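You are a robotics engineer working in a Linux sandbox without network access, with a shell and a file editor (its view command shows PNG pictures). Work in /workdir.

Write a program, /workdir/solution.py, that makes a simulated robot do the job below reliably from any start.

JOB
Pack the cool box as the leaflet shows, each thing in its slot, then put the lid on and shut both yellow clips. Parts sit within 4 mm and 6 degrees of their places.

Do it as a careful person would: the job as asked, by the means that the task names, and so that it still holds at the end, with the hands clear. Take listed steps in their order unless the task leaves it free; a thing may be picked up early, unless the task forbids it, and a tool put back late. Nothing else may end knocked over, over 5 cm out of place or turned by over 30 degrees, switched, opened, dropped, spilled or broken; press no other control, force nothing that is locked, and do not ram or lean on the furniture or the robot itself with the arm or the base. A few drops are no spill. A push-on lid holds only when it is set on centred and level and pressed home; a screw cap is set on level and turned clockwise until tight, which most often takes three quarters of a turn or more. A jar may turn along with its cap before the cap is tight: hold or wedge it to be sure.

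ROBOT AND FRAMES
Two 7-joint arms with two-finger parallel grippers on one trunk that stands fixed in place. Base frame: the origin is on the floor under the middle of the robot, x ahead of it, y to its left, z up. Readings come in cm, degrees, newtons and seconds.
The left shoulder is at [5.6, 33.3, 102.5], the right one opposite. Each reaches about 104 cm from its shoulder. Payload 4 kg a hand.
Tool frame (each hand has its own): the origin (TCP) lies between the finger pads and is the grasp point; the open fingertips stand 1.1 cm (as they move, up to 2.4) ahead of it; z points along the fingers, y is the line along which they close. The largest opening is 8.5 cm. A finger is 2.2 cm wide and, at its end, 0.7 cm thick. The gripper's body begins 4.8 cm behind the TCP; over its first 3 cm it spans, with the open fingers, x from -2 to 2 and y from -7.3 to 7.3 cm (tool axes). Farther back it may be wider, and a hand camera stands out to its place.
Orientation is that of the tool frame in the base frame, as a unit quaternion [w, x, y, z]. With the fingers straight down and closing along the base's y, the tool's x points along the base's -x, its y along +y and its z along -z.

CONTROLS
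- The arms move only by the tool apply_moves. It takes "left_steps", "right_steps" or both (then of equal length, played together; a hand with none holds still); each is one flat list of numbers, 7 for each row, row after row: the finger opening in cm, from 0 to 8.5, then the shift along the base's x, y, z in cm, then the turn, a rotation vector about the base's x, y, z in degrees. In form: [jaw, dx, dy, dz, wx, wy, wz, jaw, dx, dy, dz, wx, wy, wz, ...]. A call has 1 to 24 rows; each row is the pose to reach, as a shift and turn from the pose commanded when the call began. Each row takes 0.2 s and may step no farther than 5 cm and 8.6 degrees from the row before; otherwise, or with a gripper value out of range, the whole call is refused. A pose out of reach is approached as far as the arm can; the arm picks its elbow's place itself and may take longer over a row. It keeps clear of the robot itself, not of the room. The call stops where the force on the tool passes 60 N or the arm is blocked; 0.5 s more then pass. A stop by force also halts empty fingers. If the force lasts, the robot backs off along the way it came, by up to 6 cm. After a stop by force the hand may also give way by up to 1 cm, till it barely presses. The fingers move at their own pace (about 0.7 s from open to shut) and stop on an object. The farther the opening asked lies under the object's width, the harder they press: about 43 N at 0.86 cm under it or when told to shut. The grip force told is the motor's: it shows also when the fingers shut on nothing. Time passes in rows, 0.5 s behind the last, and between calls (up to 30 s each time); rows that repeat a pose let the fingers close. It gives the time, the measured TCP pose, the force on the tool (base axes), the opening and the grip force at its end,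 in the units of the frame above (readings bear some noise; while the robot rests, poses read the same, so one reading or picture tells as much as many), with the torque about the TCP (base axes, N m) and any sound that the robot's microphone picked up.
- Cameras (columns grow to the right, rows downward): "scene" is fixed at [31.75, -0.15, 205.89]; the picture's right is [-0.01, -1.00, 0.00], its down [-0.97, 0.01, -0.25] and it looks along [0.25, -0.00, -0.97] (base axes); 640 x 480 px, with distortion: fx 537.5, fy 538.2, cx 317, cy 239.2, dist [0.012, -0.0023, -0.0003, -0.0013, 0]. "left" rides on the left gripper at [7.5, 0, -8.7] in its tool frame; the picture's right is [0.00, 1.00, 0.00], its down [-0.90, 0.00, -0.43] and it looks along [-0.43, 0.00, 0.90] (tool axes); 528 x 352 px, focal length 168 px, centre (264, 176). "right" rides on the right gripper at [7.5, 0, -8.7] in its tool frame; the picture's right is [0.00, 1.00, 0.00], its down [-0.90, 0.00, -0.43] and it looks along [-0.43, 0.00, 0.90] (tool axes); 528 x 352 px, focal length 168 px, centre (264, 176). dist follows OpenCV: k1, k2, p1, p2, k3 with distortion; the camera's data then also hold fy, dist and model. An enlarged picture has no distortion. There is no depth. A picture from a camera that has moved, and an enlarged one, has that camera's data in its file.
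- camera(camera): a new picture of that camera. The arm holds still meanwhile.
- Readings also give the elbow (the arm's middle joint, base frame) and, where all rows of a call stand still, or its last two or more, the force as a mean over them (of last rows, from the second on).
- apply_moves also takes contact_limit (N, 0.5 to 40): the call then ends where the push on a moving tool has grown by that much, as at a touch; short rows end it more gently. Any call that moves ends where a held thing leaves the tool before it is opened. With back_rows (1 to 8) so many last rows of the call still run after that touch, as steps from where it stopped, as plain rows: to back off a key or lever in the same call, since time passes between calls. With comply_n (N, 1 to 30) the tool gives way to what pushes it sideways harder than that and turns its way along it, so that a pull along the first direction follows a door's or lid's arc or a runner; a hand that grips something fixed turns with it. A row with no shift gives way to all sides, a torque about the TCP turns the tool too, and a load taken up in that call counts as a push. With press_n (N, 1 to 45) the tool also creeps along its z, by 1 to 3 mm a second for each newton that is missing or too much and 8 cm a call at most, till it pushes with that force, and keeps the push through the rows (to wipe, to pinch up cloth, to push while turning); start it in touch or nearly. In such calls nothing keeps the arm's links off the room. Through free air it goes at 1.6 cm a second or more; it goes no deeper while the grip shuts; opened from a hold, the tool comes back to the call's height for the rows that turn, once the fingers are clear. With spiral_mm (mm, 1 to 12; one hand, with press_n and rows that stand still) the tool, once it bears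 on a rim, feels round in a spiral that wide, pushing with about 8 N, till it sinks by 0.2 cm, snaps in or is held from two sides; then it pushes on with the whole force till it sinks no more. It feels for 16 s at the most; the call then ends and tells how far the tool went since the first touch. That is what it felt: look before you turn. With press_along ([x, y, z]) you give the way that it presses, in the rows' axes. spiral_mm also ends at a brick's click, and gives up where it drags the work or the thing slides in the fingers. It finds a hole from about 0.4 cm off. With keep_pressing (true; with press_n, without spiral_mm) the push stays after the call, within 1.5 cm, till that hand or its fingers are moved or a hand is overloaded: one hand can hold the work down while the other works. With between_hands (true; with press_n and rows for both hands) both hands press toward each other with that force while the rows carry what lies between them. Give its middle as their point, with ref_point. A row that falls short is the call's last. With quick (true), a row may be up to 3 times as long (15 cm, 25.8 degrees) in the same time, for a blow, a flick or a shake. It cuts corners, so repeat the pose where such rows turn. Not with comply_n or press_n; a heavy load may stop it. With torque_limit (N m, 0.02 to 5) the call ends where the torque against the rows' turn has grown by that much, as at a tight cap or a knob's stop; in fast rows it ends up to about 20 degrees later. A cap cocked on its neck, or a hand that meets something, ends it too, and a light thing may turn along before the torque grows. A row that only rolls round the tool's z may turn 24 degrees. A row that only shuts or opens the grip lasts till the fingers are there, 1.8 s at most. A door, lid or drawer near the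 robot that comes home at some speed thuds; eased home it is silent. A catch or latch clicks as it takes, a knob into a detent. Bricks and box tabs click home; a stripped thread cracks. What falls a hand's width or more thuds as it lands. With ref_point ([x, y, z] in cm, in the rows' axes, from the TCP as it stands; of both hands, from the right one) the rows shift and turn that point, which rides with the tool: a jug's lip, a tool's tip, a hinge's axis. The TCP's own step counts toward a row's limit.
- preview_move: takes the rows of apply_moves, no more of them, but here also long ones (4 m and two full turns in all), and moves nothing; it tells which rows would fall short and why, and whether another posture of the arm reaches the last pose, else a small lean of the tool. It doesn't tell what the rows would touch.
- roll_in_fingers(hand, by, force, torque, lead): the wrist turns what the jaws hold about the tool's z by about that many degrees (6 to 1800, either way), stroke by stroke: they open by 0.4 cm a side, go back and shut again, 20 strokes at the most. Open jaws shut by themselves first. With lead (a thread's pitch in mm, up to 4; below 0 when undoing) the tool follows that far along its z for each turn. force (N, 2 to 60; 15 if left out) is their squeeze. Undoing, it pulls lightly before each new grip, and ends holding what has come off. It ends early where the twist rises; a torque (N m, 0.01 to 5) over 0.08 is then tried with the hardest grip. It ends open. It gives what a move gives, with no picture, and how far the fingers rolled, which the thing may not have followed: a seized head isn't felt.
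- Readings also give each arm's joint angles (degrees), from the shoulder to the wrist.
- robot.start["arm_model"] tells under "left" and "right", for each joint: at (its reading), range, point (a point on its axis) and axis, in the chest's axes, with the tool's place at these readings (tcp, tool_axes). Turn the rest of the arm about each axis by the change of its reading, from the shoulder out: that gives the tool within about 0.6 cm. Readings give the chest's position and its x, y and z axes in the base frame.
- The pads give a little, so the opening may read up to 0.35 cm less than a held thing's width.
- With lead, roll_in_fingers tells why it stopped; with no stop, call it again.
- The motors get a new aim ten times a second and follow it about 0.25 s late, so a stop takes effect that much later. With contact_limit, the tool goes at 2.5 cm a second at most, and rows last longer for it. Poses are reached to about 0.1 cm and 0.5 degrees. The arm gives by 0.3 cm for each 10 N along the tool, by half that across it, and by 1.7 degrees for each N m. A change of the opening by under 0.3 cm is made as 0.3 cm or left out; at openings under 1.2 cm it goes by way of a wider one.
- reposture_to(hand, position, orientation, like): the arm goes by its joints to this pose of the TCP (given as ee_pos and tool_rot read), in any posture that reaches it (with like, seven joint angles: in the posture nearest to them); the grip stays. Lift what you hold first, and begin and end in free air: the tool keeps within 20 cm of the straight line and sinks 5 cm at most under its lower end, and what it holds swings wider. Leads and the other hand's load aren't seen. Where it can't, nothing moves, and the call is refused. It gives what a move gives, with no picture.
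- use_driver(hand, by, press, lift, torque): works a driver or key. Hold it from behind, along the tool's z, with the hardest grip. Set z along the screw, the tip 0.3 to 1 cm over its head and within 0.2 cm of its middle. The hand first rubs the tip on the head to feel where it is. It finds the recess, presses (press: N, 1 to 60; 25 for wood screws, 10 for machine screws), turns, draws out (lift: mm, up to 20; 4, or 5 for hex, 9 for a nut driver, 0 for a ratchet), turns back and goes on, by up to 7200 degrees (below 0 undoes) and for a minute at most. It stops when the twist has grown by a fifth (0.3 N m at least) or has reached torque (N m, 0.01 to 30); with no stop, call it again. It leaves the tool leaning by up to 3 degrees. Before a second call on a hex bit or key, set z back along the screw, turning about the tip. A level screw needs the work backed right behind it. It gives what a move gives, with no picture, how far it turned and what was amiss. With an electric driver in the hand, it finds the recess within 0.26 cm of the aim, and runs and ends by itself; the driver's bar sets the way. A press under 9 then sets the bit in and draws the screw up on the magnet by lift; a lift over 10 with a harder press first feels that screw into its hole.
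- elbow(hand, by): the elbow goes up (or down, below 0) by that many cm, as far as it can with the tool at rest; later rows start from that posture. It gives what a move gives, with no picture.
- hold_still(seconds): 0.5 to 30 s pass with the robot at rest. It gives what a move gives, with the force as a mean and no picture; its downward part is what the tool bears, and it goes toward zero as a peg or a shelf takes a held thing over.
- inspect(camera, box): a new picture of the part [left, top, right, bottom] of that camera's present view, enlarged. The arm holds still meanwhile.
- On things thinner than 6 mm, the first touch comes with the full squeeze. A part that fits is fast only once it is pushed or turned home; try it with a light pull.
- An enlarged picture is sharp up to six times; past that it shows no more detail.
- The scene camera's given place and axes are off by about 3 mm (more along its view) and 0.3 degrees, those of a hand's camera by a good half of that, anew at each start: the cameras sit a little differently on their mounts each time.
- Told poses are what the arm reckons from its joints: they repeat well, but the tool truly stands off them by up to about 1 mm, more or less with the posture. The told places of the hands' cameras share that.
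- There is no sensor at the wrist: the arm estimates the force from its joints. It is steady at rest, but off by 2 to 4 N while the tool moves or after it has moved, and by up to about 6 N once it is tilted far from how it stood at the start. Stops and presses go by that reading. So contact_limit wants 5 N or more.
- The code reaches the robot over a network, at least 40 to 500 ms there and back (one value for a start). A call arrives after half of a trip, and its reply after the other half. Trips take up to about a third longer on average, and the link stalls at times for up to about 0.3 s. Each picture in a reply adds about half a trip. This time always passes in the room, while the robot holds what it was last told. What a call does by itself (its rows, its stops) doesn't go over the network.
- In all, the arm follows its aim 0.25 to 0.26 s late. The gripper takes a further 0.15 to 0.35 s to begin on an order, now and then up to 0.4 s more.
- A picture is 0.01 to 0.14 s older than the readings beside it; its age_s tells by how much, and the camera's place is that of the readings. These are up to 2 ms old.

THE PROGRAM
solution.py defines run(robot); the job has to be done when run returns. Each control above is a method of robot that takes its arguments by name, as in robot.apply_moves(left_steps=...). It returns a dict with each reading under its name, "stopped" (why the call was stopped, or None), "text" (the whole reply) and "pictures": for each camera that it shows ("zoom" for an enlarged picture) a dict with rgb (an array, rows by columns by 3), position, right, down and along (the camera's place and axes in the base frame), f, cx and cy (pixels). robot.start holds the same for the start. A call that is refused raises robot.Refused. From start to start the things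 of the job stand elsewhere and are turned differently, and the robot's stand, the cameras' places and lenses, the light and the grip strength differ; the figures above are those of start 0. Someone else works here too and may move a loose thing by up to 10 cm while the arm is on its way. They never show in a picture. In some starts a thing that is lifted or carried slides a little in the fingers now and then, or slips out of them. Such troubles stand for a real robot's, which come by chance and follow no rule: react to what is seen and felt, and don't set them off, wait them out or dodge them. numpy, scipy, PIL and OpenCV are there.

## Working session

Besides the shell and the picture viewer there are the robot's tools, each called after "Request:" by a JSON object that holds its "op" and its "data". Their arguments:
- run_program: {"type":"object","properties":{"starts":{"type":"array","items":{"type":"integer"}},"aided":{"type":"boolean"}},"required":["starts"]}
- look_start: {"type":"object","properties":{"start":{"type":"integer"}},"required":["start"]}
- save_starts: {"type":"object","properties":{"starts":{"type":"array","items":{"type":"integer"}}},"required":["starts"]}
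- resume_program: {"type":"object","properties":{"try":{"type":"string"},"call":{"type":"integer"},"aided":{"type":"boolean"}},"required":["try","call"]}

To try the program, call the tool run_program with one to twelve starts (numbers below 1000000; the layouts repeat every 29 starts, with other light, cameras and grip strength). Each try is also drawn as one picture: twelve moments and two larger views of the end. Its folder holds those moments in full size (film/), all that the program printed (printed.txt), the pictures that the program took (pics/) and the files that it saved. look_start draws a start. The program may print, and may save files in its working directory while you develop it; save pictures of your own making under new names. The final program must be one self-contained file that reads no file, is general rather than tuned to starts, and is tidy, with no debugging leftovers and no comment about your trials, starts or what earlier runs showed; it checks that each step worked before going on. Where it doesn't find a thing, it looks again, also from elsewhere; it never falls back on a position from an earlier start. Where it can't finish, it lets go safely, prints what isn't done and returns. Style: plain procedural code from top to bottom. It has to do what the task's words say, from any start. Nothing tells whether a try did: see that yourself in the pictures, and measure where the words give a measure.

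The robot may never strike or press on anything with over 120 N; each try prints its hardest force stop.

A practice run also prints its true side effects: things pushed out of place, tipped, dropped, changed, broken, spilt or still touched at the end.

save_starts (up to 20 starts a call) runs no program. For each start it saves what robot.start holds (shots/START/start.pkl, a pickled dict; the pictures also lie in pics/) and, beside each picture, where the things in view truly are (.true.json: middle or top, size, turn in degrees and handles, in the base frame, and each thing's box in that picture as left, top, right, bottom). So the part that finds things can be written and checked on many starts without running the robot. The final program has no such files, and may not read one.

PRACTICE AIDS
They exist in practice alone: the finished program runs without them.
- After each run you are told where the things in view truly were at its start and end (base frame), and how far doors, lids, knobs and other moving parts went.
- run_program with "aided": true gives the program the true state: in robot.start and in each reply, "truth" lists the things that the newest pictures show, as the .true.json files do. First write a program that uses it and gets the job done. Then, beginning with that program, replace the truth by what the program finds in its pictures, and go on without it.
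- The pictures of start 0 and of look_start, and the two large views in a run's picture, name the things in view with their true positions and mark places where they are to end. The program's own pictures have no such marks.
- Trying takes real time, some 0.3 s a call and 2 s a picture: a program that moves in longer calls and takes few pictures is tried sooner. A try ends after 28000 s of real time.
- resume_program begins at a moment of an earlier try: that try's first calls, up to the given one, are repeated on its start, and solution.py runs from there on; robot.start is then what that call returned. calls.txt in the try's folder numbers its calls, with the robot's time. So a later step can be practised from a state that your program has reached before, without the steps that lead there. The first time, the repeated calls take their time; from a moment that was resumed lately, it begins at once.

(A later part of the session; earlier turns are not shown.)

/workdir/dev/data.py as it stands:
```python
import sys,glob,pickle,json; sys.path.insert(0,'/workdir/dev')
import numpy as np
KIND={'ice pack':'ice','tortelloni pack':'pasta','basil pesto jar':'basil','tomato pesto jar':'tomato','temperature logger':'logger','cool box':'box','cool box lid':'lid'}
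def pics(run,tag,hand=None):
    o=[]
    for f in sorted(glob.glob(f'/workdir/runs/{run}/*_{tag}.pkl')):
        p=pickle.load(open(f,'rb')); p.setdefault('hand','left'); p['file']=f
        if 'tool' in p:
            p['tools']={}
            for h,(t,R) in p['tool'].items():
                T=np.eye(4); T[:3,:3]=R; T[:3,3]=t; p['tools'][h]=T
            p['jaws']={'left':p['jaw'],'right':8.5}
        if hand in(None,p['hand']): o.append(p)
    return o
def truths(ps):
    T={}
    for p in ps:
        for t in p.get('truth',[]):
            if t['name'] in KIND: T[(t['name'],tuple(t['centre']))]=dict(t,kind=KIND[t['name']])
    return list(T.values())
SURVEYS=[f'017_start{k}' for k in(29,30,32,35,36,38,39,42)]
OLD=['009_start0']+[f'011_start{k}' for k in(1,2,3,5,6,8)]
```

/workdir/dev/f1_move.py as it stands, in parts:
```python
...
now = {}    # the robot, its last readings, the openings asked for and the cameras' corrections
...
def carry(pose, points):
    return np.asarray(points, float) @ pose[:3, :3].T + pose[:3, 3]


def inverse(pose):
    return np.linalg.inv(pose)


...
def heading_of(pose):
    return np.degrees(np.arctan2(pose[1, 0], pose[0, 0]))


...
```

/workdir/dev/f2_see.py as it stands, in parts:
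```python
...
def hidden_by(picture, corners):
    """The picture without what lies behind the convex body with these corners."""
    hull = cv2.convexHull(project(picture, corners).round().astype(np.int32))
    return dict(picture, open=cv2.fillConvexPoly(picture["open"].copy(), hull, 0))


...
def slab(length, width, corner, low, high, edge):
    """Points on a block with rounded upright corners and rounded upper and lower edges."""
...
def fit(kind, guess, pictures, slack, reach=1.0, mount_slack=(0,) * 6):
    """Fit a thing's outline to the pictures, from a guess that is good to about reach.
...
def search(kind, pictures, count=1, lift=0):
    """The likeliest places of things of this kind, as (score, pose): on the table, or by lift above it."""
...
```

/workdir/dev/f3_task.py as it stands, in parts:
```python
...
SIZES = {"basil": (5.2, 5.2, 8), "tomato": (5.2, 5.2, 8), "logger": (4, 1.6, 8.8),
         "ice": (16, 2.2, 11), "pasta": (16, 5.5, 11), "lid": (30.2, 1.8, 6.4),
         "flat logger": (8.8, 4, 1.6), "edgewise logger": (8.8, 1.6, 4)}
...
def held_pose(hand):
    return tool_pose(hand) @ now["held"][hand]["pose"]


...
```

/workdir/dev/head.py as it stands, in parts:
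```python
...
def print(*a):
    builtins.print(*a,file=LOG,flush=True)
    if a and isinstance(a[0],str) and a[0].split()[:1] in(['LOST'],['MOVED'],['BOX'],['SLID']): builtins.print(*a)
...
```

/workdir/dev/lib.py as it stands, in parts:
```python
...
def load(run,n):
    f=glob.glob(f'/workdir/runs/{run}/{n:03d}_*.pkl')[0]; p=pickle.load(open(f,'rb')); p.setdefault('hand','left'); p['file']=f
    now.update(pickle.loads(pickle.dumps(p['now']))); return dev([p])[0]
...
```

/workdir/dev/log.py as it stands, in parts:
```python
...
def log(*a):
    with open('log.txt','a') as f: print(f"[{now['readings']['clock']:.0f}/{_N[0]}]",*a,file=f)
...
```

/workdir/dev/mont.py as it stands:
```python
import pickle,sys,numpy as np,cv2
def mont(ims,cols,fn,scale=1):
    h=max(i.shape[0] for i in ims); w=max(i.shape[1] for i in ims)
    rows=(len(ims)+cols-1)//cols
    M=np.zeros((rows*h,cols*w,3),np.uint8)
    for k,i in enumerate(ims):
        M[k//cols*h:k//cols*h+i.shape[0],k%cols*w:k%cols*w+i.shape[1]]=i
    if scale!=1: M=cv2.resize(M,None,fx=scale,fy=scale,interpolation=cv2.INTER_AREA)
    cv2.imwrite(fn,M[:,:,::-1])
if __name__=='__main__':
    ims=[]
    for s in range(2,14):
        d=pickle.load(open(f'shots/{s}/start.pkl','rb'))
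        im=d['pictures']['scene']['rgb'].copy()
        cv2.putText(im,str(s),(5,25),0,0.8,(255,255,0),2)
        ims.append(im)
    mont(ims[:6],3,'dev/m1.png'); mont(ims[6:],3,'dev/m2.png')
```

View /workdir/dev/m1.png

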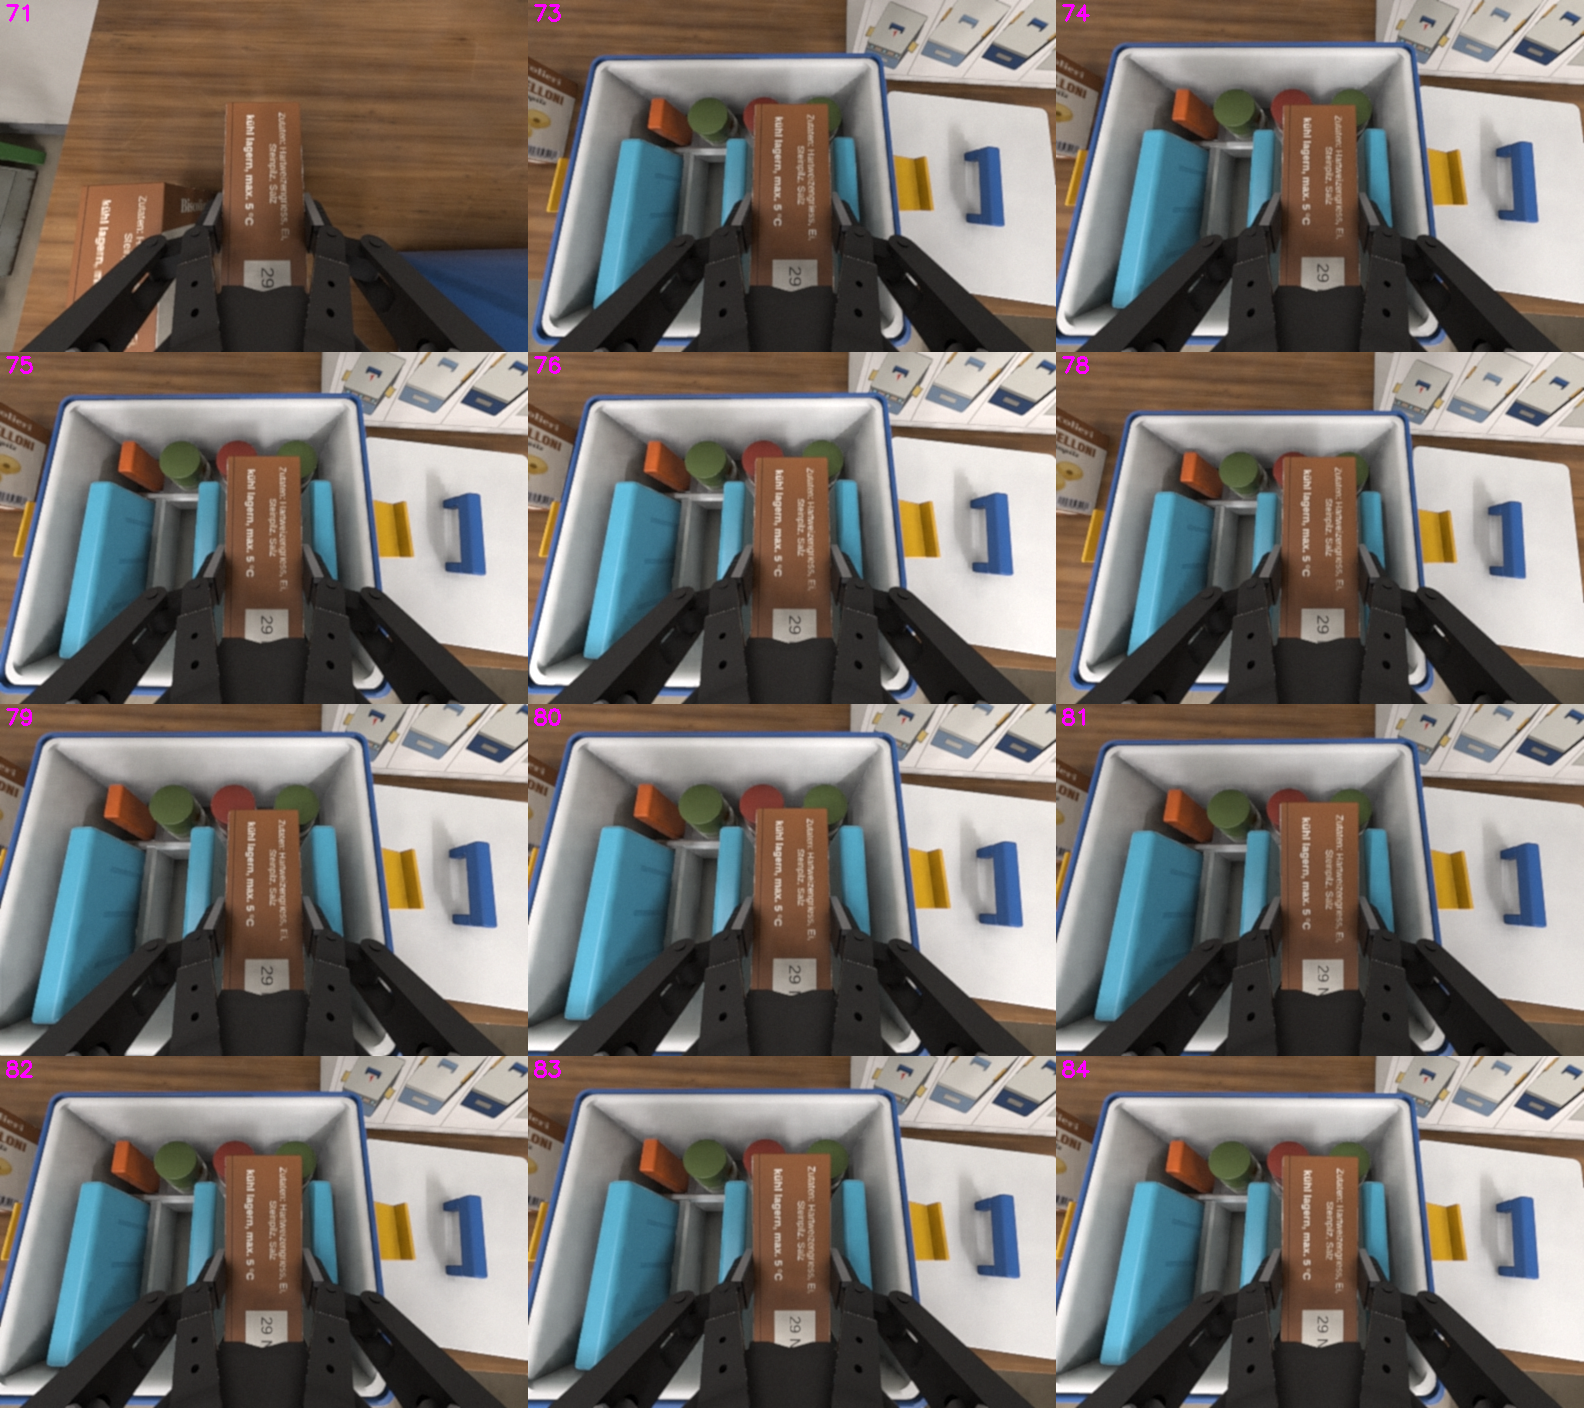

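```bash
cd /workdir/runs; for r in 020 022 024 027; do for d in ${r}_start*; do awk -v d=$d '/  grip /{k=$3} / down \[/{print d,k,$0}' $d/log.txt; done; done | grep pasta | awk '{print}' | cut -c1-130 | awk '{ if ($0 ~ /down \[0 0\]/) print }' | sed 's/\[[0-9]*\/[0-9]*\]//' | python3 -c "
import sys,re
for l in sys.stdin:
    v=re.findall(r'\[([^\]]*)\]',l); z=float(v[1].split()[2]); 
    print(l.split()[0],v[1],'|',v[2], '<<<<' if z>1 else '')
" | grep -c . ; for r in 020 022 024 027; do for d in ${r}_start*; do awk -v d=$d '/  grip /{k=$3} / down \[/{print d,k,$0}' $d/log.txt; done; done | grep pasta | python3 -c "
import sys,re
for l in sys.stdin:
    v=re.findall(r'\[([^\]]*)\]',l); z=float(v[2].split()[2]); 
    if z>0.6 or v[1]!='0 0': print(l.split()[0],v[0],v[1],'|',v[2],'|',v[3])
"
```

```text
94
020_start0 646/83 0 0 | -0.09  0.03  4.08 | 0.3, -0.3, -4.2
020_start0 655/83 -0.14  0.   | -0.06  0.01  0.   | 1.6, 1.4, 4.5
020_start12 593/83 0 0 | -0.04 -0.02  4.21 | -0.8, 0.3, -2.0
020_start12 601/83 -0.14  0.   | -0.28 -0.04  4.   | -2.0, 0.6, -2.1
020_start12 610/84 0.14 0.   |  0.04 -0.01  3.25 | -2.7, -0.2, -2.3
020_start12 617/85 -0.07  0.12 | -0.    0.1   3.18 | -2.0, 2.2, -1.5
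020_start12 624/86 -0.07 -0.12 |  0.02 -0.1   3.19 | -1.2, 0.7, -1.9
020_start12 631/87 0.07 0.12 | 0.02 0.09 3.23 | -1.0, 0.7, -1.9
020_start12 639/88  0.07 -0.12 |  0.06 -0.15  3.22 | -4.1, 0.2, -2.0
020_start12 666/91 0 0 | -0.07  0.08  4.14 | -0.7, 0.8, -2.8
020_start12 676/91 -0.14  0.   | -0.02  0.03  0.08 | 1.9, 1.9, 8.4
020_start12 732/101 0 0 | -0.04 -0.    4.3  | -0.9, 0.5, -3.2
020_start12 737/101 -0.14  0.   | -0.18 -0.02  4.18 | -1.8, 1.1, -2.1
020_start12 744/102 0.14 0.   | -0.05  0.09  3.26 | -3.8, 0.2, -2.1
020_start12 752/103 -0.07  0.12 | -0.02  0.06  3.26 | -2.5, 0.3, -1.0
020_start12 758/104 -0.07 -0.12 | -0.02 -0.12  3.22 | -2.9, 0.6, -1.8
020_start12 764/105 0.07 0.12 | -0.01  0.22  3.26 | -3.3, -0.1, -1.8
020_start12 771/106  0.07 -0.12 | -0.01 -0.08  3.27 | -2.4, 0.2, -1.7
020_start12 796/109 0 0 | -0.14 -0.    3.49 | -2.5, 0.7, -2.8
020_start12 803/109 -0.14  0.   | -0.12 -0.02  3.44 | -3.3, 0.5, -0.7
020_start12 810/110 0.14 0.   | 0.19 0.02 3.79 | -1.2, 0.6, -1.3
020_start12 817/111 -0.07  0.12 | -0.13  0.06  3.46 | -1.9, 0.5, -1.6
020_start12 825/112 -0.07 -0.12 | -0.13 -0.09  3.5  | -1.9, 0.6, -2.9
020_start12 832/113 0.07 0.12 | 0.06 0.15 3.63 | -3.5, 0.4, -0.7
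020_start12 837/114  0.07 -0.12 | -0.09 -0.19  3.52 | -3.6, 1.5, -3.1
020_start12 843/115 -0.28  0.   | -0.11 -0.09  3.48 | 1.5, 0.9, -1.3
020_start12 850/116 0.28 0.   |  0.25 -0.05  3.8  | -1.4, 0.6, -2.6
020_start12 859/117 -0.    0.28 | -0.05  0.18  3.48 | -0.8, -0.3, -0.3
020_start12 864/118  0.   -0.28 | -0.06 -0.22  3.55 | -3.5, 0.2, -0.1
020_start12 871/119 -0.24  0.14 | -0.05  0.1   3.52 | 1.4, -0.4, -1.5
020_start12 878/120 -0.24 -0.14 | -0.07 -0.16  3.51 | 0.9, 0.2, -1.4
020_start12 885/121 0.24 0.14 | 0.31 0.3  3.85 | -3.1, 0.2, -1.3
020_start12 892/122  0.24 -0.14 |  0.11 -0.16  3.63 | -4.2, 2.1, -3.3
020_start12 898/123 -0.14  0.24 | 0.01 0.23 3.49 | 1.1, 0.6, -1.4
020_start12 906/124 -0.14 -0.24 | -0.03 -0.23  3.53 | 1.1, 1.7, -1.2
020_start12 914/125 0.14 0.24 | 0.13 0.23 3.62 | -3.1, 1.5, -2.6
020_start12 922/126  0.14 -0.24 |  0.15 -0.3   3.77 | -1.1, 2.3, -3.6
020_start12 1006/137 0 0 | -0.13  0.02  4.27 | -2.2, 0.8, -3.2
020_start12 1011/137 -0.14  0.   | -0.2  -0.08  4.18 | -2.4, -0.4, -1.6
020_start12 1018/138 0.14 0.   | -0.04  0.02  3.3  | -4.4, 2.0, -2.0
020_start12 1024/139 -0.07  0.12 | -0.11  0.12  3.21 | -2.3, 1.9, -0.2
020_start12 1030/140 -0.07 -0.12 | -0.08 -0.12  3.21 | -1.3, 2.5, -1.3
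020_start12 1037/141 0.07 0.12 | 0.03 0.19 3.35 | -3.5, 1.9, -1.8
020_start12 1044/142  0.07 -0.12 | -0.01 -0.11  3.24 | -2.6, 1.0, -1.4
020_start12 1070/145 0 0 | -0.12  0.04  4.45 | -2.9, 1.3, -1.4
020_start12 1077/145 -0.14  0.   | -0.26  0.    4.32 | -2.1, 2.0, -1.9
020_start12 1083/146 0.14 0.   |  0.06 -0.07  3.59 | -2.4, 1.0, -3.1
020_start12 1091/147 -0.07  0.12 | -0.08  0.12  3.39 | -0.8, 1.3, -1.2
020_start12 1098/148 -0.07 -0.12 | -0.1  -0.17  3.42 | -3.0, 2.2, -0.7
020_start12 1106/149 0.07 0.12 | -0.04  0.01  3.44 | -3.7, 0.3, -0.7
020_start12 1113/150  0.07 -0.12 |  0.12 -0.11  3.59 | -0.9, 1.3, -2.6
020_start12 1119/151 -0.28  0.   | -0.1  -0.01  3.52 | 1.4, 1.5, 0.0
020_start12 1126/152 0.28 0.   | 0.31 0.06 3.74 | -0.5, 0.5, -1.8
020_start12 1131/153 -0.    0.28 | -0.04  0.27  3.43 | -0.3, 1.2, -3.1
020_start12 1139/154  0.   -0.28 |  0.08 -0.28  3.62 | -2.4, 2.9, -1.9
020_start12 1146/155 -0.24  0.14 | -0.07  0.15  3.52 | 2.5, 0.7, -2.7
020_start12 1153/156 -0.24 -0.14 | -0.07 -0.15  3.53 | 2.0, 0.8, -1.1
020_start12 1160/157 0.24 0.14 | 0.17 0.01 3.66 | -3.4, 1.8, -1.7
020_start12 1166/158  0.24 -0.14 |  0.22 -0.12  3.65 | -1.2, 0.8, -2.9
020_start12 1173/159 -0.14  0.24 | 0.01 0.17 3.51 | 1.8, 0.1, -1.4
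020_start12 1179/160 -0.14 -0.24 | -0.07 -0.22  3.63 | 0.3, 4.0, -2.6
020_start12 1187/161 0.14 0.24 | 0.06 0.32 3.55 | -1.2, 1.2, -1.4
020_start12 1194/162  0.14 -0.24 |  0.08 -0.27  3.57 | -2.5, 2.0, -1.7
020_start12 1276/173 0 0 | -0.04 -0.08  3.23 | 0.3, 0.0, -0.7
020_start12 1282/173 -0.14  0.   | -0.07  0.04  3.24 | -1.9, 2.1, -0.1
020_start12 1289/174 0.14 0.   | 0.27 0.02 3.45 | -4.5, 0.9, -0.9
020_start12 1296/175 -0.07  0.12 | 0.02 0.09 3.22 | -1.1, 1.9, -0.2
020_start12 1302/176 -0.07 -0.12 | -0.02 -0.09  3.22 | 0.2, 1.5, -1.7
020_start12 1310/177 0.07 0.12 | 0.02 0.12 3.22 | -2.2, -0.3, -1.6
020_start12 1318/178  0.07 -0.12 |  0.03 -0.14  3.2  | -1.5, -0.1, -2.3
020_start12 1341/181 0 0 |  0.1  -0.04  3.25 | -1.2, 1.0, 0.5
020_start12 1347/181 -0.14  0.   |  0.06 -0.08  3.25 | 1.7, -0.6, -1.0
020_start12 1352/182 0.14 0.   |  0.07 -0.    3.31 | -2.0, 0.8, -1.7
020_start12 1359/183 -0.07  0.12 | 0.09 0.05 3.25 | 2.7, 0.6, -2.6
020_start12 1366/184 -0.07 -0.12 |  0.06 -0.17  3.25 | 1.8, 0.0, -1.0
020_start12 1372/185 0.07 0.12 | 0.05 0.15 3.25 | -2.0, -0.1, -1.0
020_start12 1376/186  0.07 -0.12 |  0.08 -0.11  3.26 | -1.2, 1.2, -0.4
020_start12 1382/187 -0.28  0.   | -0.03 -0.    3.37 | 1.9, 0.4, -2.4
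020_start12 1390/188 0.28 0.   |  0.31 -0.09  3.53 | -2.7, 0.4, -2.1
020_start12 1398/189 -0.    0.28 | 0.03 0.3  3.31 | 1.4, 0.8, -2.6
020_start12 1404/190  0.   -0.28 |  0.06 -0.25  3.32 | 0.7, 2.1, -1.1
020_start12 1411/191 -0.24  0.14 | 0.06 0.14 3.33 | 2.9, 1.8, -3.6
020_start12 1418/192 -0.24 -0.14 | -0.02 -0.1   3.46 | 1.3, 0.6, -2.7
020_start12 1425/193 0.24 0.14 | 0.26 0.14 3.51 | -2.8, 1.0, -3.2
020_start12 1433/194  0.24 -0.14 |  0.23 -0.14  3.51 | -1.7, 2.4, -1.8
020_start12 1440/195 -0.14  0.24 | 0.09 0.21 3.29 | 1.4, 0.2, -0.3
020_start12 1447/196 -0.14 -0.24 | -0.01 -0.21  3.52 | 0.9, 3.7, -1.1
020_start12 1453/197 0.14 0.24 | 0.08 0.23 3.4  | -2.2, -0.1, -3.5
020_start12 1460/198  0.14 -0.24 |  0.16 -0.26  3.45 | -1.6, 2.2, -1.5
020_start12 1540/209 0 0 | -0.06 -0.06  4.3  | -3.0, 1.6, -2.9
020_start12 1546/209 -0.14  0.   | -0.18  0.01  4.17 | -2.5, 1.3, -2.2
020_start12 1552/210 0.14 0.   | -0.08 -0.05  3.26 | -3.2, 0.8, -1.1
020_start12 1559/211 -0.07  0.12 | -0.05  0.14  3.2  | -1.3, 0.1, -1.0
020_start12 1566/212 -0.07 -0.12 | -0.04 -0.01  3.23 | -2.3, -0.2, -1.9
020_start12 1573/213 0.07 0.12 | 0.05 0.16 3.3  | -2.8, 2.0, -1.2
020_start12 1579/214  0.07 -0.12 | -0.03 -0.09  3.2  | -2.6, 1.9, -1.3
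020_start12 1604/217 0 0 | -0.04  0.07  4.61 | -1.8, 0.1, -2.2
020_start12 1612/217 -0.14  0.   | -0.11 -0.02  0.41 | -2.1, 0.4, -1.9
020_start2 577/83 0 0 | -0.14 -0.07  4.15 | -2.3, -1.4, -3.7
020_start2 584/83 -0.14  0.   | -0.23 -0.11  4.02 | -2.8, -0.6, -1.9
020_start2 591/84 0.14 0.   | -0.01 -0.08  3.28 | -1.7, 1.0, -1.7
020_start2 598/85 -0.07  0.12 | 0.   0.05 3.22 | -2.4, 0.1, -2.5
020_start2 607/86 -0.07 -0.12 | -0.02 -0.11  3.22 | -3.1, 0.9, -1.2
020_start2 613/87 0.07 0.12 | -0.02  0.2   3.28 | -1.2, 1.2, -1.4
020_start2 619/88  0.07 -0.12 |  0.   -0.11  3.26 | -3.6, -0.2, -2.7
020_start6 631/74 0 0 | -0.19 -0.01  4.08 | -2.3, 2.2, -2.7
020_start6 640/74 -0.14  0.   | -0.22 -0.12  3.98 | -0.1, 3.1, -3.7
020_start6 651/75 0.14 0.   |  0.09 -0.12  3.13 | -0.5, 0.4, -0.7
020_start6 661/76 -0.07  0.12 | 0.06 0.08 3.2  | 0.8, 0.5, -1.3
020_start6 670/77 -0.07 -0.12 |  0.07 -0.22  3.14 | 3.3, 0.6, -1.6
020_start6 679/78 0.07 0.12 | 0.08 0.04 3.18 | -1.9, 1.1, -1.4
020_start6 687/79  0.07 -0.12 |  0.1  -0.17  3.12 | 0.2, 1.3, -1.6
020_start6 792/91 0 0 | -0.16 -0.08  4.12 | -0.9, 2.2, -3.6
020_start6 800/91 -0.14  0.   | -0.13  0.    4.1  | -1.7, 2.2, -2.7
020_start6 810/92 0.14 0.   | 0.01 0.04 3.24 | -2.0, 2.7, -0.3
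020_start6 820/93 -0.07  0.12 | 0.03 0.05 3.28 | -0.5, 1.5, 0.6
020_start6 829/94 -0.07 -0.12 |  0.03 -0.19  3.24 | 0.6, 3.0, -2.7
020_start6 839/95 0.07 0.12 | 0.1  0.14 3.24 | -1.0, 2.3, -4.2
020_start6 849/96  0.07 -0.12 |  0.09 -0.21  3.19 | -0.7, 2.1, -2.3
020_start6 880/99 0 0 | -0.06  0.    3.85 | 1.1, 1.8, -1.4
020_start6 889/99 -0.14  0.   | -0.09 -0.05  3.85 | 2.0, 1.8, -1.6
020_start6 897/100 0.14 0.   |  0.17 -0.03  3.11 | -0.5, 1.2, -1.4
020_start6 907/101 -0.07  0.12 | 0.13 0.16 3.18 | 3.0, 0.7, -4.5
020_start6 917/102 -0.07 -0.12 |  0.12 -0.12  3.07 | 2.4, 1.5, -2.7
020_start6 925/103 0.07 0.12 | 0.13 0.08 3.06 | -0.6, 1.3, 0.1
020_start6 934/104  0.07 -0.12 |  0.16 -0.17  3.06 | -0.1, 4.3, -1.2
020_start6 944/105 -0.28  0.   | -0.02  0.01  3.4  | 4.6, 3.4, -2.6
020_start6 951/106 0.28 0.   |  0.15 -0.04  3.05 | -2.2, 0.5, -0.4
020_start6 960/107 -0.    0.28 | 0.14 0.31 2.93 | 2.0, 0.1, -3.0
020_start6 973/108  0.   -0.28 |  0.17 -0.22  2.97 | 0.7, 3.1, -0.2
020_start6 983/109 -0.24  0.14 | 0.01 0.19 3.29 | 2.8, 1.9, -3.4
020_start6 993/110 -0.24 -0.14 | -0.02 -0.07  3.26 | 3.3, 3.3, -2.1
020_start6 1002/111 0.24 0.14 | 0.16 0.1  3.   | -1.3, 1.0, -3.2
020_start6 1012/112  0.24 -0.14 |  0.18 -0.12  2.98 | -0.7, 1.6, -0.5
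020_start6 1022/113 -0.14  0.24 | 0.1  0.3  3.86 | 3.1, 4.6, -3.3
020_start6 1031/114 -0.14 -0.24 |  0.07 -0.26  3.82 | 1.8, 4.7, -0.7
020_start6 1042/115 0.14 0.24 | 0.09 0.27 3.69 | -2.4, 0.6, -1.8
020_start6 1052/116  0.14 -0.24 |  0.12 -0.29  3.79 | -1.4, 2.5, -2.3
020_start8 546/73 0 0 | -0.01  0.1   4.23 | -1.7, -1.6, -5.6
020_start8 556/73 -0.14  0.   | -0.06  0.04  0.01 | 1.7, -0.4, 5.1
020_start8 620/83 0 0 | -0.02 -0.03  4.1  | -3.1, -1.2, -4.3
020_start8 630/83 -0.14  0.   | -0.06 -0.06  0.04 | 0.1, -2.9, 6.6
027_start116 658/91 0 0 |  0.1  -0.01  2.87 | 0.4, 1.8, -4.1
027_start116 665/91 -0.2  0.  | -0.08  0.02  5.18 | 1.7, 0.3, -4.3
027_start116 670/92 -0.15  0.16 | -0.05  0.07  4.08 | 3.6, -1.9, -1.1
027_start116 677/93 -0.15 -0.16 |  0.   -0.14  3.38 | 2.7, 0.5, -2.0
027_start116 704/96 0 0 | -0.09 -0.15  4.11 | -1.4, -0.2, -0.1
027_start116 711/96 -0.2  0.  | -0.24 -0.04  4.01 | 0.5, -1.6, -2.3
027_start116 718/97 -0.15  0.16 | -0.17  0.16  4.06 | -0.5, -0.6, -1.9
027_start116 725/98 -0.15 -0.16 | -0.17 -0.22  4.04 | 1.4, -1.0, -0.5
027_start116 732/99 -0.4  0.  | -0.37  0.05  4.02 | 1.2, 1.2, -1.3
027_start116 739/100 -0.25  0.3  | -0.3   0.32  4.09 | 2.7, 0.4, -0.6
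027_start116 745/101 -0.25 -0.3  | -0.33 -0.34  4.08 | -0.8, -0.7, -2.2
027_start176 625/73 0 0 | 0.06 0.   3.91 | 3.7, 3.0, -1.1
027_start176 634/73 -0.2  0.  | -0.05  0.1   4.23 | 2.2, 1.0, -0.3
027_start176 644/74 -0.15  0.16 | -0.06  0.2   4.23 | 5.3, 1.5, -1.4
027_start176 653/75 -0.15 -0.16 | -0.05 -0.05  4.16 | 4.3, 3.6, -2.2
027_start176 685/78 0 0 | 0.02 0.1  4.12 | 3.3, 3.7, -2.9
027_start176 694/78 -0.2  0.  | 0.01 0.04 2.72 | 0.5, 2.3, -6.0
027_start176 703/79 -0.15  0.16 | -0.1   0.08  2.88 | 5.6, 1.1, -5.6
027_start176 711/80 -0.15 -0.16 |  0.05 -0.11  3.25 | 2.7, 1.8, -4.6
027_start176 719/81 -0.4  0.  | -0.15  0.01  3.59 | 6.0, 2.5, -3.5
027_start176 729/82 -0.25  0.3  | -0.08  0.39  3.34 | 4.8, 0.6, -1.4
027_start176 739/83 -0.25 -0.3  | -0.12 -0.29  3.7  | 3.7, 4.7, -0.5
```

```bash
cd /workdir/runs; cat > ../dev/t_st.py <<'E'
import re,glob,sys,numpy as np
np.set_printoptions(precision=1,suppress=True,linewidth=200)
kind=sys.argv[1]; rows=[]
for d in sorted(sum([glob.glob(f'/workdir/runs/{r}_start*') for r in sys.argv[2:]],[])):
    box=held=None; new=False
    for l in open(d+'/log.txt'):
        v=re.findall(r'\[([^\]]*)\]',l)
        f=lambda s:np.array(s.replace(',',' ').split(),float)
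        if '  follow box' in l and 'err' in l: box=np.r_[f(v[1]),float(re.search(r'yaw (\S+)',l).group(1))]
        if f'  grip {kind}' in l and 'err' in l: new=True; g=f(v[2]); w=l.split('tilt')[1].split()[1:3]
        if f'  held {kind}' in l and 'err' in l: held=f(v[1]); s=f(v[2]); tl=l.split('tilt')[1].split()[0]
        if 'down [0 0]' in l and new:
            new=False; z=f(v[2]); rows.append(np.r_[held[:2]-box[:2],z[:2]*10])
            if z[2]>1.9 or abs(rows[-1][1])>1.5 or abs(rows[-1][0])>1.8: print(d[-12:],v[0],'rel',held[:2]-box[:2],'boxyaw',box[3],'grip',g,'since',s,w,tl,'down',z)
rows=np.array(rows); print(len(rows),rows.mean(0),rows.std(0))
E
python ../dev/t_st.py pasta 022 024 027; python ../dev/t_st.py ice 022 024 027
```

```text
022_start101 573/75 rel [-2.1  0.9] boxyaw 0.8 grip [ 1.6  0.  -2.1 -0.  -1.7  0.3] since [ 0.6 -0.  -0.4 -0.   2.1 -0. ] ['5.2', '13.0'] 0.1/90 down [0.1 0.  0.1]
022_start101 634/84 rel [-2.9  0.8] boxyaw 0.7 grip [ 1.5  0.  -2.4 -0.  -1.2  0.2] since [ 2.1 -0.  -1.8  0.   0.9  0. ] ['5.2', '13.0'] 0.3/90 down [0.  0.  0.1]
/022_start62 637/89 rel [-3.7  0.3] boxyaw -0.2 grip [ 2.9  0.  -1.6 -0.  -1.   0.7] since [ 1.8 -0.  -1.4 -0.   0.3 -0. ] ['5.2', '10.2'] 0.5/91 down [0.1 0.1 0. ]
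/022_start72 592/75 rel [-2.8 -0.6] boxyaw 0.4 grip [ 1.9  0.  -1.8 -0.  -1.2  0.4] since [ 1.7 -0.  -1.5 -0.   1.1 -0. ] ['5.16', '15.7'] 0.2/90 down [ 0.1 -0.   0. ]
/022_start72 655/84 rel [-2.1 -0.4] boxyaw 0.3 grip [ 2.7  0.  -3.6 -0.   1.  -0.2] since [ 0.2 -0.   0.6  0.  -0.2  0. ] ['5.16', '15.8'] 0.3/90 down [-0.  -0.1  0.1]
/022_start88 658/84 rel [-2.9  0. ] boxyaw 0.1 grip [ 2.5  0.  -3.8 -0.  -0.3 -0.5] since [ 2.5  0.  -1.7 -0.  -2.2  0. ] ['5.24', '9.5'] 0.5/90 down [0.2 0.1 0.1]
/022_start88 730/93 rel [-3.5  0.4] boxyaw 0.1 grip [ 2.2  0.  -2.7 -0.  -0.8 -0. ] since [ 3.4 -0.  -2.6  0.  -1.  -0. ] ['5.24', '10.2'] 0.1/90 down [0.2 0.  0.1]
/022_start89 738/82 rel [-2.1  0.1] boxyaw -0.1 grip [ 3.5  0.  -5.  -0.  -0.3  0.2] since [-1.8 -0.  -5.5 -0.   0.3 -0. ] ['5.2', '13.3'] 0.3/90 down [ 0.1 -0.1  0.1]
/022_start92 703/87 rel [-2.1  0. ] boxyaw 0.1 grip [ 1.7  0.  -2.9  0.  -1.4  0.2] since [ 1.5 -0.  -0.8  0.  -0.5 -0. ] ['5.2', '11.2'] 0.1/90 down [ 0.1 -0.1  0. ]
024_start118 693/82 rel [-3.4  0.2] boxyaw -0.1 grip [ 2.3  0.  -2.5 -0.  -1.4 -0.1] since [ 0.3 -0.3  0.8  0.   0.3  0.5] ['5.24', '10.9'] 0.4/90 down [0.1 0.  0. ]
024_start119 820/83 rel [-2.5  0. ] boxyaw 0.4 grip [ 2.   0.  -4.   0.   0.4 -0.2] since [ 0.3 -0.3  0.6  0.   0.2 -0.1] ['5.18', '13.6'] 0.5/90 down [ 0.  -0.1  0.1]
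024_start120 693/82 rel [-2.5  0.1] boxyaw -0.3 grip [ 2.9  0.  -4.7  0.   0.3  0.2] since [ 0.1 -0.7  1.2  0.1  0.1 -0.2] ['5.2', '13.1'] 0.2/90 down [ 0.1 -0.1  0. ]
024_start121 622/82 rel [-1.9  0.1] boxyaw -0.1 grip [ 1.   0.  -2.3 -0.  -1.3  0.1] since [0.3 0.  0.7 0.  0.2 0.3] ['5.24', '11.8'] 0.4/90 down [ 0.1 -0.1  0.1]
024_start122 711/82 rel [-1.9  0.2] boxyaw 0.2 grip [ 3.2  0.  -5.2 -0.   0.4 -0.2] since [-0.  -0.   0.7 -0.  -0.   0.1] ['5.21', '13.1'] 0.6/90 down [-0.  -0.1  0. ]
024_start122 788/91 rel [-1.9  0.2] boxyaw 0.2 grip [ 2.3  0.  -3.5 -0.  -0.9  0.6] since [ 0.3 -0.1 -0.4  0.   0.4 -0.2] ['5.21', '12.4'] 0.2/90 down [-0.  -0.1  0.1]
024_start125 586/73 rel [-2.   0.1] boxyaw 0.1 grip [ 2.7  0.  -4.2 -0.  -0.1 -0.2] since [ 0.2 -0.3  0.1  0.   0.1  0.2] ['5.25', '9.6'] 0.4/91 down [ 0.1 -0.   0. ]
027_start116 598/82 rel [-2.  -0.8] boxyaw 0.0 grip [ 2.6  0.  -1.   0.   1.2  0.4] since [-0.1  0.1 -7.4 -0.  -0.6 -0.5] ['5.24', '9.7'] 0.1/90 down [ 0.  -0.  -0.1]
027_start116 658/91 rel [-0.4 -1. ] boxyaw -0.0 grip [ 2.9  0.  -4.6 -0.   1.1  0.6] since [-0.1 -0.3 -5.4  0.  -0.3 -0.4] ['5.24', '10.7'] 0.2/90 down [ 0.1 -0.   2.9]
027_start175 644/73 rel [-2.1  0.4] boxyaw 0.3 grip [ 1.2  0.  -1.6  0.  -1.2  0.3] since [ 0.2 -0.   1.1 -0.   0.1 -0. ] ['5.2', '13.0'] 0.4/90 down [ 0.1 -0.  -0. ]
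027_start176 625/73 rel [-0.9  2.6] boxyaw -0.1 grip [ 1.   0.  -1.3 -0.   0.1  0.4] since [ 0.2 -0.7 -3.5  0.  -0.1 -0.8] ['5.25', '8.7'] 0.3/90 down [0.1 0.  3.9]
027_start177 567/73 rel [-2.2 -0.1] boxyaw 0.4 grip [ 1.8  0.  -3.5  0.   0.9  0.3] since [ 0.2 -0.3 -6.2  0.  -0.2 -0.3] ['5.25', '8.7'] 0.3/90 down [0.2 0.  0.1]
027_start179 636/82 rel [-1. -2.] boxyaw -0.1 grip [ 1.7  0.  -3.4 -0.   1.2  0.1] since [ 0.  -0.1  0.8  0.  -0.1 -0.1] ['5.24', '9.5'] 0.1/90 down [0.  0.  0.1]
027_start180 617/73 rel [-2.3 -0.6] boxyaw -0.1 grip [ 1.9  0.  -2.1  0.  -1.8  0.6] since [ 0.8  0.1 -0.6 -0.   0.7 -0.5] ['5.2', '12.3'] 0.0/90 down [0.1 0.  0. ]
68 [-1.5  0.   0.6 -0.2] [0.8 0.7 0.5 0.5]
022_start100 393/55 rel [-3.4 -0.1] boxyaw -0.1 grip [ 1.3  0.  -1.1 -0.  -0.8  0.4] since [-0.5 -0.  -5.2  0.  -0.5  0. ] ['2.2', '44.2'] 0.5/2 down [-0.1 -0.1  4. ]
022_start101 374/48 rel [-3.   0.5] boxyaw 0.8 grip [-0.6  0.   0.5 -0.  -1.1  0.1] since [ 0.5 -0.  -0.9  0.  -0.2  0. ] ['2.19', '37.7'] 0.2/0 down [-0.   0.   0.7]
022_start101 440/57 rel [-2.   1.2] boxyaw 0.8 grip [-0.9  0.   0.9 -0.   0.1  0.2] since [ 0.7 -0.  -2.   0.  -1.3 -0. ] ['2.19', '37.9'] 0.1/0 down [-0.  0.  0.]
022_start101 505/66 rel [-2.4  0.8] boxyaw 0.7 grip [-0.3  0.   0.2 -0.  -1.  -0.1] since [0.3 0.  1.1 0.  0.4 0. ] ['2.19', '37.4'] 0.4/1 down [-0.1 -0.   0.4]
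/022_start61 356/47 rel [-1.2  0.2] boxyaw 0.5 grip [-1.2  0.   2.2  0.   0.4 -0.2] since [ 1.  -0.  -2.2  0.  -1.1  0. ] ['2.2', '43.0'] 0.2/1 down [ 0.1 -0.1  3.8]
/022_start71 476/65 rel [-2.2  1.1] boxyaw -0.1 grip [ 1.3  0.  -0.2 -0.  -0.7 -0.2] since [ 0.8 -0.  -0.7  0.  -0.   0. ] ['2.2', '39.8'] 0.3/0 down [ 0.  -0.   0.6]
/022_start72 370/46 rel [ 0.5 -0.5] boxyaw 0.3 grip [ 0.4  0.  -0.8 -0.  -1.1  0.2] since [ 0.9 -0.  -2.4  0.   0.4  0. ] ['2.2', '33.8'] 0.1/1 down [ 0. -0.  3.]
/022_start72 452/57 rel [-2.6  0.2] boxyaw 0.3 grip [ 0.5  0.  -0.3 -0.  -0.2 -0.2] since [ 2.2 -0.  -2.9 -0.  -0.7  0. ] ['2.2', '33.9'] 0.6/1 down [ 0.  -0.1  0.1]
/022_start88 558/72 rel [-2.7  0.3] boxyaw 0.1 grip [ 0.7  0.  -0.7 -0.   0.   0.1] since [-0.9 -0.  -9.3 -0.   0.7 -0. ] ['2.2', '19.5'] 0.7/2 down [0.  0.  4.2]
/022_start92 379/46 rel [-2.7 -0.8] boxyaw 0.3 grip [ 0.7  0.  -1.2  0.  -0.5  0.4] since [-1.2  0.  -5.4  0.  -0.2  0. ] ['2.2', '30.5'] 0.5/1 down [-0. -0.  4.]
/022_start92 505/60 rel [-1.9  0. ] boxyaw 0.1 grip [-0.3  0.   0.7  0.   0.3  0.2] since [ 1.2 -0.  -0.7 -0.  -0.9  0. ] ['2.2', '31.3'] 0.0/1 down [ 0.1  0.  -0. ]
024_start117 444/46 rel [-0.8 -1.8] boxyaw 0.2 grip [ 1.   0.  -1.6 -0.   0.1  0.2] since [-0.   0.4 -0.7 -0.  -0.1 -0.2] ['2.21', '21.2'] 0.2/1 down [-0.  -0.1  0.7]
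024_start117 522/55 rel [-1.2 -2. ] boxyaw 0.2 grip [ 1.7  0.  -1.7  0.  -0.4  0.1] since [-0.   0.1 -0.2 -0.  -0.1  0. ] ['2.21', '20.7'] 0.2/1 down [-0.  -0.1  3.6]
024_start118 479/55 rel [-4.  -0.1] boxyaw -0.2 grip [ 0.7  0.  -0.5  0.   0.9 -0.1] since [ 0.1 -0.6  2.   0.1  0.1  0.6] ['2.2', '21.1'] 0.4/0 down [-0.   0.1  0.1]
024_start118 550/64 rel [-2.3  0. ] boxyaw -0.2 grip [ 0.8  0.  -1.4 -0.  -0.7  0.2] since [-0.1 -0.3  1.   0.  -0.1  0.3] ['2.2', '20.6'] 0.5/1 down [-0.  -0.   0.5]
024_start119 467/46 rel [-3.2  0.8] boxyaw 0.5 grip [-0.3  0.   2.5 -0.  -0.  -0.2] since [ 0.2 -0.9 -1.8  0.1 -0.   0.4] ['2.2', '24.9'] 0.1/1 down [-0.1 -0.   3.8]
024_start119 573/56 rel [-2.   0.4] boxyaw 0.4 grip [ 0.1  0.  -0.3 -0.  -0.5 -0.3] since [ 0.1 -0.7  0.5  0.1  0.1  0.7] ['2.2', '24.8'] 0.2/0 down [ 0.  -0.   0.1]
024_start119 651/65 rel [-1.9 -0.7] boxyaw 0.4 grip [-0.6  0.   1.8  0.  -0.7 -0. ] since [ 0.2  0.6 -0.6 -0.  -0.  -0.2] ['2.2', '25.0'] 0.1/1 down [-0.  -0.   0.5]
024_start121 363/46 rel [-2.2 -0.6] boxyaw 0.0 grip [ 0.5  0.  -0.3  0.  -0.9  0.3] since [-0.1 -0.3 -0.7  0.  -0.1  0.1] ['2.21', '25.1'] 0.1/0 down [0.  0.1 0.7]
024_start122 431/46 rel [-2.3  0.5] boxyaw 0.2 grip [-0.3  0.   0.7  0.   0.4  0.2] since [-0.  -0.3 -0.9  0.  -0.1  0.3] ['2.2', '27.9'] 0.3/1 down [0.  0.  0.7]
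024_start122 507/55 rel [-2.   0.1] boxyaw 0.2 grip [ 0.3  0.  -0.9 -0.  -1.2  0.2] since [ 0.1  0.1 -0.3 -0.   0.1  0.1] ['2.2', '27.7'] 0.6/1 down [ 0.  -0.1  0. ]
024_start122 586/64 rel [-2.4  0.5] boxyaw 0.1 grip [ 1.1  0.  -1.2  0.  -0.6 -0.1] since [ 0.2  0.5 -0.9 -0.  -0.1  0.1] ['2.2', '27.4'] 0.1/1 down [-0.   0.   0.5]
027_start176 404/46 rel [-1.1  1.8] boxyaw -0.1 grip [ 0.1  0.  -0.1  0.  -1.6 -0.1] since [ 0.  -0.5 -1.   0.  -0.1  0.1] ['2.21', '21.6'] 0.5/1 down [-0.1 -0.   1. ]
027_start179 507/64 rel [ 0.2 -1.7] boxyaw -0.1 grip [ 0.   0.  -0.4 -0.  -0.4 -0.3] since [-0.   0.8  0.6 -0.1  0.1  0.2] ['2.2', '28.5'] 0.6/0 down [-0.  -0.1  0.5]
027_start181 421/54 rel [-2.  -0.1] boxyaw -0.4 grip [ 1.   0.  -1.   0.  -0.7  0. ] since [-0.   0.3 -0.7 -0.  -0.1 -0.1] ['2.21', '31.8'] 0.2/1 down [0.  0.1 0.7]
027_start181 494/63 rel [-2.1 -0.1] boxyaw -0.4 grip [ 0.4  0.  -1.3  0.  -0.1 -0.2] since [ 0.2 -0.1 -0.6  0.   0.   0.3] ['2.21', '32.4'] 0.4/1 down [ 0.  -0.   0.1]
027_start182 438/55 rel [-2.1  0.1] boxyaw 0.1 grip [ 0.1  0.  -0.5  0.  -0.8  0.4] since [ 0.1 -0.4 -1.1  0.  -0.  -0. ] ['2.2', '25.7'] 0.1/0 down [-0.1 -0.   0.7]
103 [-0.9 -0.1  0.  -0.2] [1.  0.7 0.4 0.4]
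```

```bash
cd /workdir/dev; cat > t_low.py <<'E'
from lib import *
import os
part=int(sys.argv[1]); rows=[]
runs=sorted(glob.glob('/workdir/runs/024_start*')+glob.glob('/workdir/runs/027_start*'))[part::2]
for d in runs:
    run=os.path.basename(d); files=sorted(glob.glob(d+'/*_*.pkl')); last=None
    for f in files:
        tag=f.split('_')[-1][:-4]; n=int(os.path.basename(f)[:3])
        if tag=='low' and last in('grip',):
            p=load(run,n); h=now['held']['left']; kind=h['kind']; T=p['src']['truth']
            tb=[t for t in T if t['name']=='cool box']; 
            H=held_pose('left'); tk=[t for t in T if KIND.get(t['name'])==kind]
            if not tb or not tk: continue
            tk=min(tk,key=lambda t:np.linalg.norm(np.array(t['centre'])-H[:3,3])); B=now['box']; R=B[:2,:2].T
            q=hidden_by(p,carry(H,slab(*SIZES[kind][:2],0,-6,6,0)))
            B2,s,_=fit('box',B,[q],(1,1,0,0,0,3),0.8)
            eh=R@(H[:2,3]-tk['centre'][:2]); slot=(inverse(B)@H)[:3,3]*(1,1,0)
            e1=R@(B[:2,3]-tb[0]['centre'][:2]); e2=R@(B2[:2,3]-tb[0]['centre'][:2])
            d12=R@(carry(B2,slot)-carry(B,slot))[:2]
            rows.append((run,n,kind,slot[:2].round(),s,10*(eh-e1),10*(eh-e1-d12),heading_of(B2)-heading_of(B)))
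        if tag in('grip','low'): last=tag
pickle.dump(rows,open(f'/tmp/low{part}.pkl','wb'))
E
python t_low.py 0 & python t_low.py 1; wait; python - <<'E'
import pickle,numpy as np,collections
np.set_printoptions(precision=2,suppress=True,linewidth=200)
R=pickle.load(open('/tmp/low0.pkl','rb'))+pickle.load(open('/tmp/low1.pkl','rb'))
G=collections.defaultdict(list)
for r in R: G[(r[2],)+tuple(r[3]+0)].append(np.r_[r[4],r[5],r[6],r[7]])
for k in sorted(G): a=np.array(G[k]); print(k,len(a),'mean',a.mean(0),'std',a.std(0),'minsup',a[:,0].min().round(2))
for r in R:
    if abs(r[5][1])>1.5 or abs(r[6][1])>1.5: print(*r)
E
```

```text
('basil', np.float64(8.0), np.float64(-9.0)) 24 mean [ 0.99 -0.34  0.33 -0.42  0.54 -0.05] std [0.02 0.91 0.74 0.78 0.8  0.08] minsup 0.93
('basil', np.float64(8.0), np.float64(5.0)) 24 mean [ 0.96 -0.14 -0.3  -0.26 -0.01 -0.09] std [0.06 0.68 0.72 0.66 0.91 0.04] minsup 0.84
('ice', np.float64(-3.0), np.float64(-11.0)) 23 mean [ 0.95 -1.07 -0.11 -1.05 -0.13 -0.05] std [0.08 0.91 0.75 0.93 0.69 0.09] minsup 0.73
('ice', np.float64(-3.0), np.float64(0.0)) 23 mean [ 1.   -0.95 -0.12 -0.86 -0.01  0.01] std [0.   0.99 0.67 0.97 0.67 0.07] minsup 0.98
('ice', np.float64(-3.0), np.float64(11.0)) 22 mean [ 0.94 -0.62 -0.09 -0.67 -0.18 -0.02] std [0.09 0.86 0.81 0.77 0.91 0.09] minsup 0.72
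('logger', np.float64(8.0), np.float64(10.0)) 12 mean [ 0.94  0.46 -0.28  0.46 -0.32 -0.04] std [0.09 0.94 0.81 1.21 0.51 0.17] minsup 0.68
('logger', np.float64(8.0), np.float64(11.0)) 11 mean [ 0.98  0.37 -0.83  0.26 -0.63 -0.05] std [0.03 0.85 0.91 0.77 0.84 0.08] minsup 0.91
('pasta', np.float64(-3.0), np.float64(-6.0)) 2 mean [ 0.98 -1.21 -0.27 -0.99 -0.22  0.01] std [0.01 0.13 0.09 0.28 0.14 0.01] minsup 0.98
('pasta', np.float64(-3.0), np.float64(-5.0)) 21 mean [ 0.97 -1.29  0.17 -1.21  0.26 -0.02] std [0.04 0.7  0.85 0.63 0.87 0.09] minsup 0.88
('pasta', np.float64(-3.0), np.float64(5.0)) 21 mean [ 0.97 -1.43 -0.18 -1.41 -0.23 -0.02] std [0.03 0.75 0.83 0.76 0.91 0.1 ] minsup 0.85
('pasta', np.float64(-3.0), np.float64(6.0)) 2 mean [ 0.97 -1.38  0.58 -1.53  0.56 -0.01] std [0.01 0.06 0.15 0.15 0.04 0.02] minsup 0.96
('tomato', np.float64(8.0), np.float64(-2.0)) 24 mean [ 0.94 -0.42 -0.18 -0.43 -0.26 -0.07] std [0.07 0.89 0.7  0.84 0.77 0.04] minsup 0.83
024_start116 28 tomato [ 8. -2.] 1.0 [-0.56 -1.66] [-0.45 -1.44] -0.11374549324560057
024_start116 37 basil [8. 5.] 1.0 [ 0.03 -1.69] [ 0.   -1.06] -0.2288088029819768
024_start118 10 basil [ 8. -9.] 0.9696969696969697 [-1.06  1.38] [-0.5   1.82] -0.06523740732544914
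024_start118 37 logger [ 8. 11.] 0.9714285714285714 [-0.56 -1.57] [-0.21 -1.33] 0.048291897774503045
024_start120 19 tomato [ 8. -2.] 0.8275862068965517 [-0.03 -1.41] [ 0.3  -1.67] -0.11755129378782009
024_start120 37 logger [ 8. 11.] 1.0 [ 1.54 -1.92] [ 1.34 -1.56] -0.08866633288544823
024_start120 64 ice [-3. 11.] 0.9264705882352942 [ 0.62 -1.31] [ 0.81 -1.75] -0.00898694081825474
027_start116 37 logger [ 8. 11.] 1.0 [ 1.05 -1.69] [ 0.17 -0.52] -0.13346472970959233
027_start116 73 ice [-3. 11.] 0.8169014084507042 [-0.41 -1.5 ] [-0.66 -1.99] -0.23232968536598975
027_start176 28 basil [8. 5.] 0.8444444444444444 [-0.16  1.41] [-0.79  2.5 ] -0.0921772168592443
027_start176 46 ice [ -3. -11.] 0.7538461538461538 [-1.15  1.78] [-1.12  1.41] 0.19967764173215352
027_start176 73 pasta [-3. -5.] 0.9625 [-0.88  2.6 ] [-0.53  2.58] 0.11775195328616084
027_start178 46 ice [ -3. -11.] 1.0 [-0.81 -1.23] [-0.49 -1.56] -0.05678349351349077
027_start178 55 ice [-3.  0.] 1.0 [-0.46 -1.36] [ 0.23 -1.6 ] 0.06470182052421797
024_start117 37 logger [ 8. 11.] 0.9722222222222222 [-0.08  0.88] [0.01 1.57] -0.053671288663446504
024_start117 46 ice [ -3. -11.] 0.7384615384615385 [-0.79 -1.73] [-0.44 -1.03] -0.2080020445116748
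024_start117 55 ice [-3. -0.] 1.0 [-1.19 -2.  ] [-1.38 -1.48] -0.07782950702214109
024_start127 10 basil [ 8. -9.] 0.9666666666666667 [0.86 1.37] [0.64 2.31] -0.11989088474553622
024_start127 37 logger [ 8. 10.] 0.9714285714285714 [-0.43 -2.45] [-0.78 -1.57] 0.010552856201007543
027_start123 10 basil [ 8. -9.] 1.0 [-0.48  0.67] [-1.19  1.58] -0.06569678534281387
027_start177 10 basil [ 8. -9.] 0.9666666666666667 [-0.74  1.26] [-0.61  1.81] -0.10134725668865663
027_start179 28 basil [8. 5.] 1.0 [ 0.77 -1.55] [ 0.46 -1.14] -0.06908900394766038
027_start179 37 logger [ 8. 11.] 1.0 [ 1.59 -1.8 ] [ 1.7  -1.35] -0.008705170614700108
027_start179 64 ice [-3. 11.] 0.921875 [ 0.21 -1.7 ] [ 0.08 -1.83] -0.00416780499602476
027_start179 82 pasta [-3.  5.] 0.975 [-1.02 -2.04] [-1.19 -2.06] -0.12081779079739619
027_start183 10 basil [ 8. -9.] 1.0 [-0.29  1.89] [0.08 1.7 ] -0.07947203881045883
027_start183 83 pasta [-3.  5.] 0.9629629629629629 [-0.09  1.4 ] [-0.8   1.89] 0.13663334828849383
```

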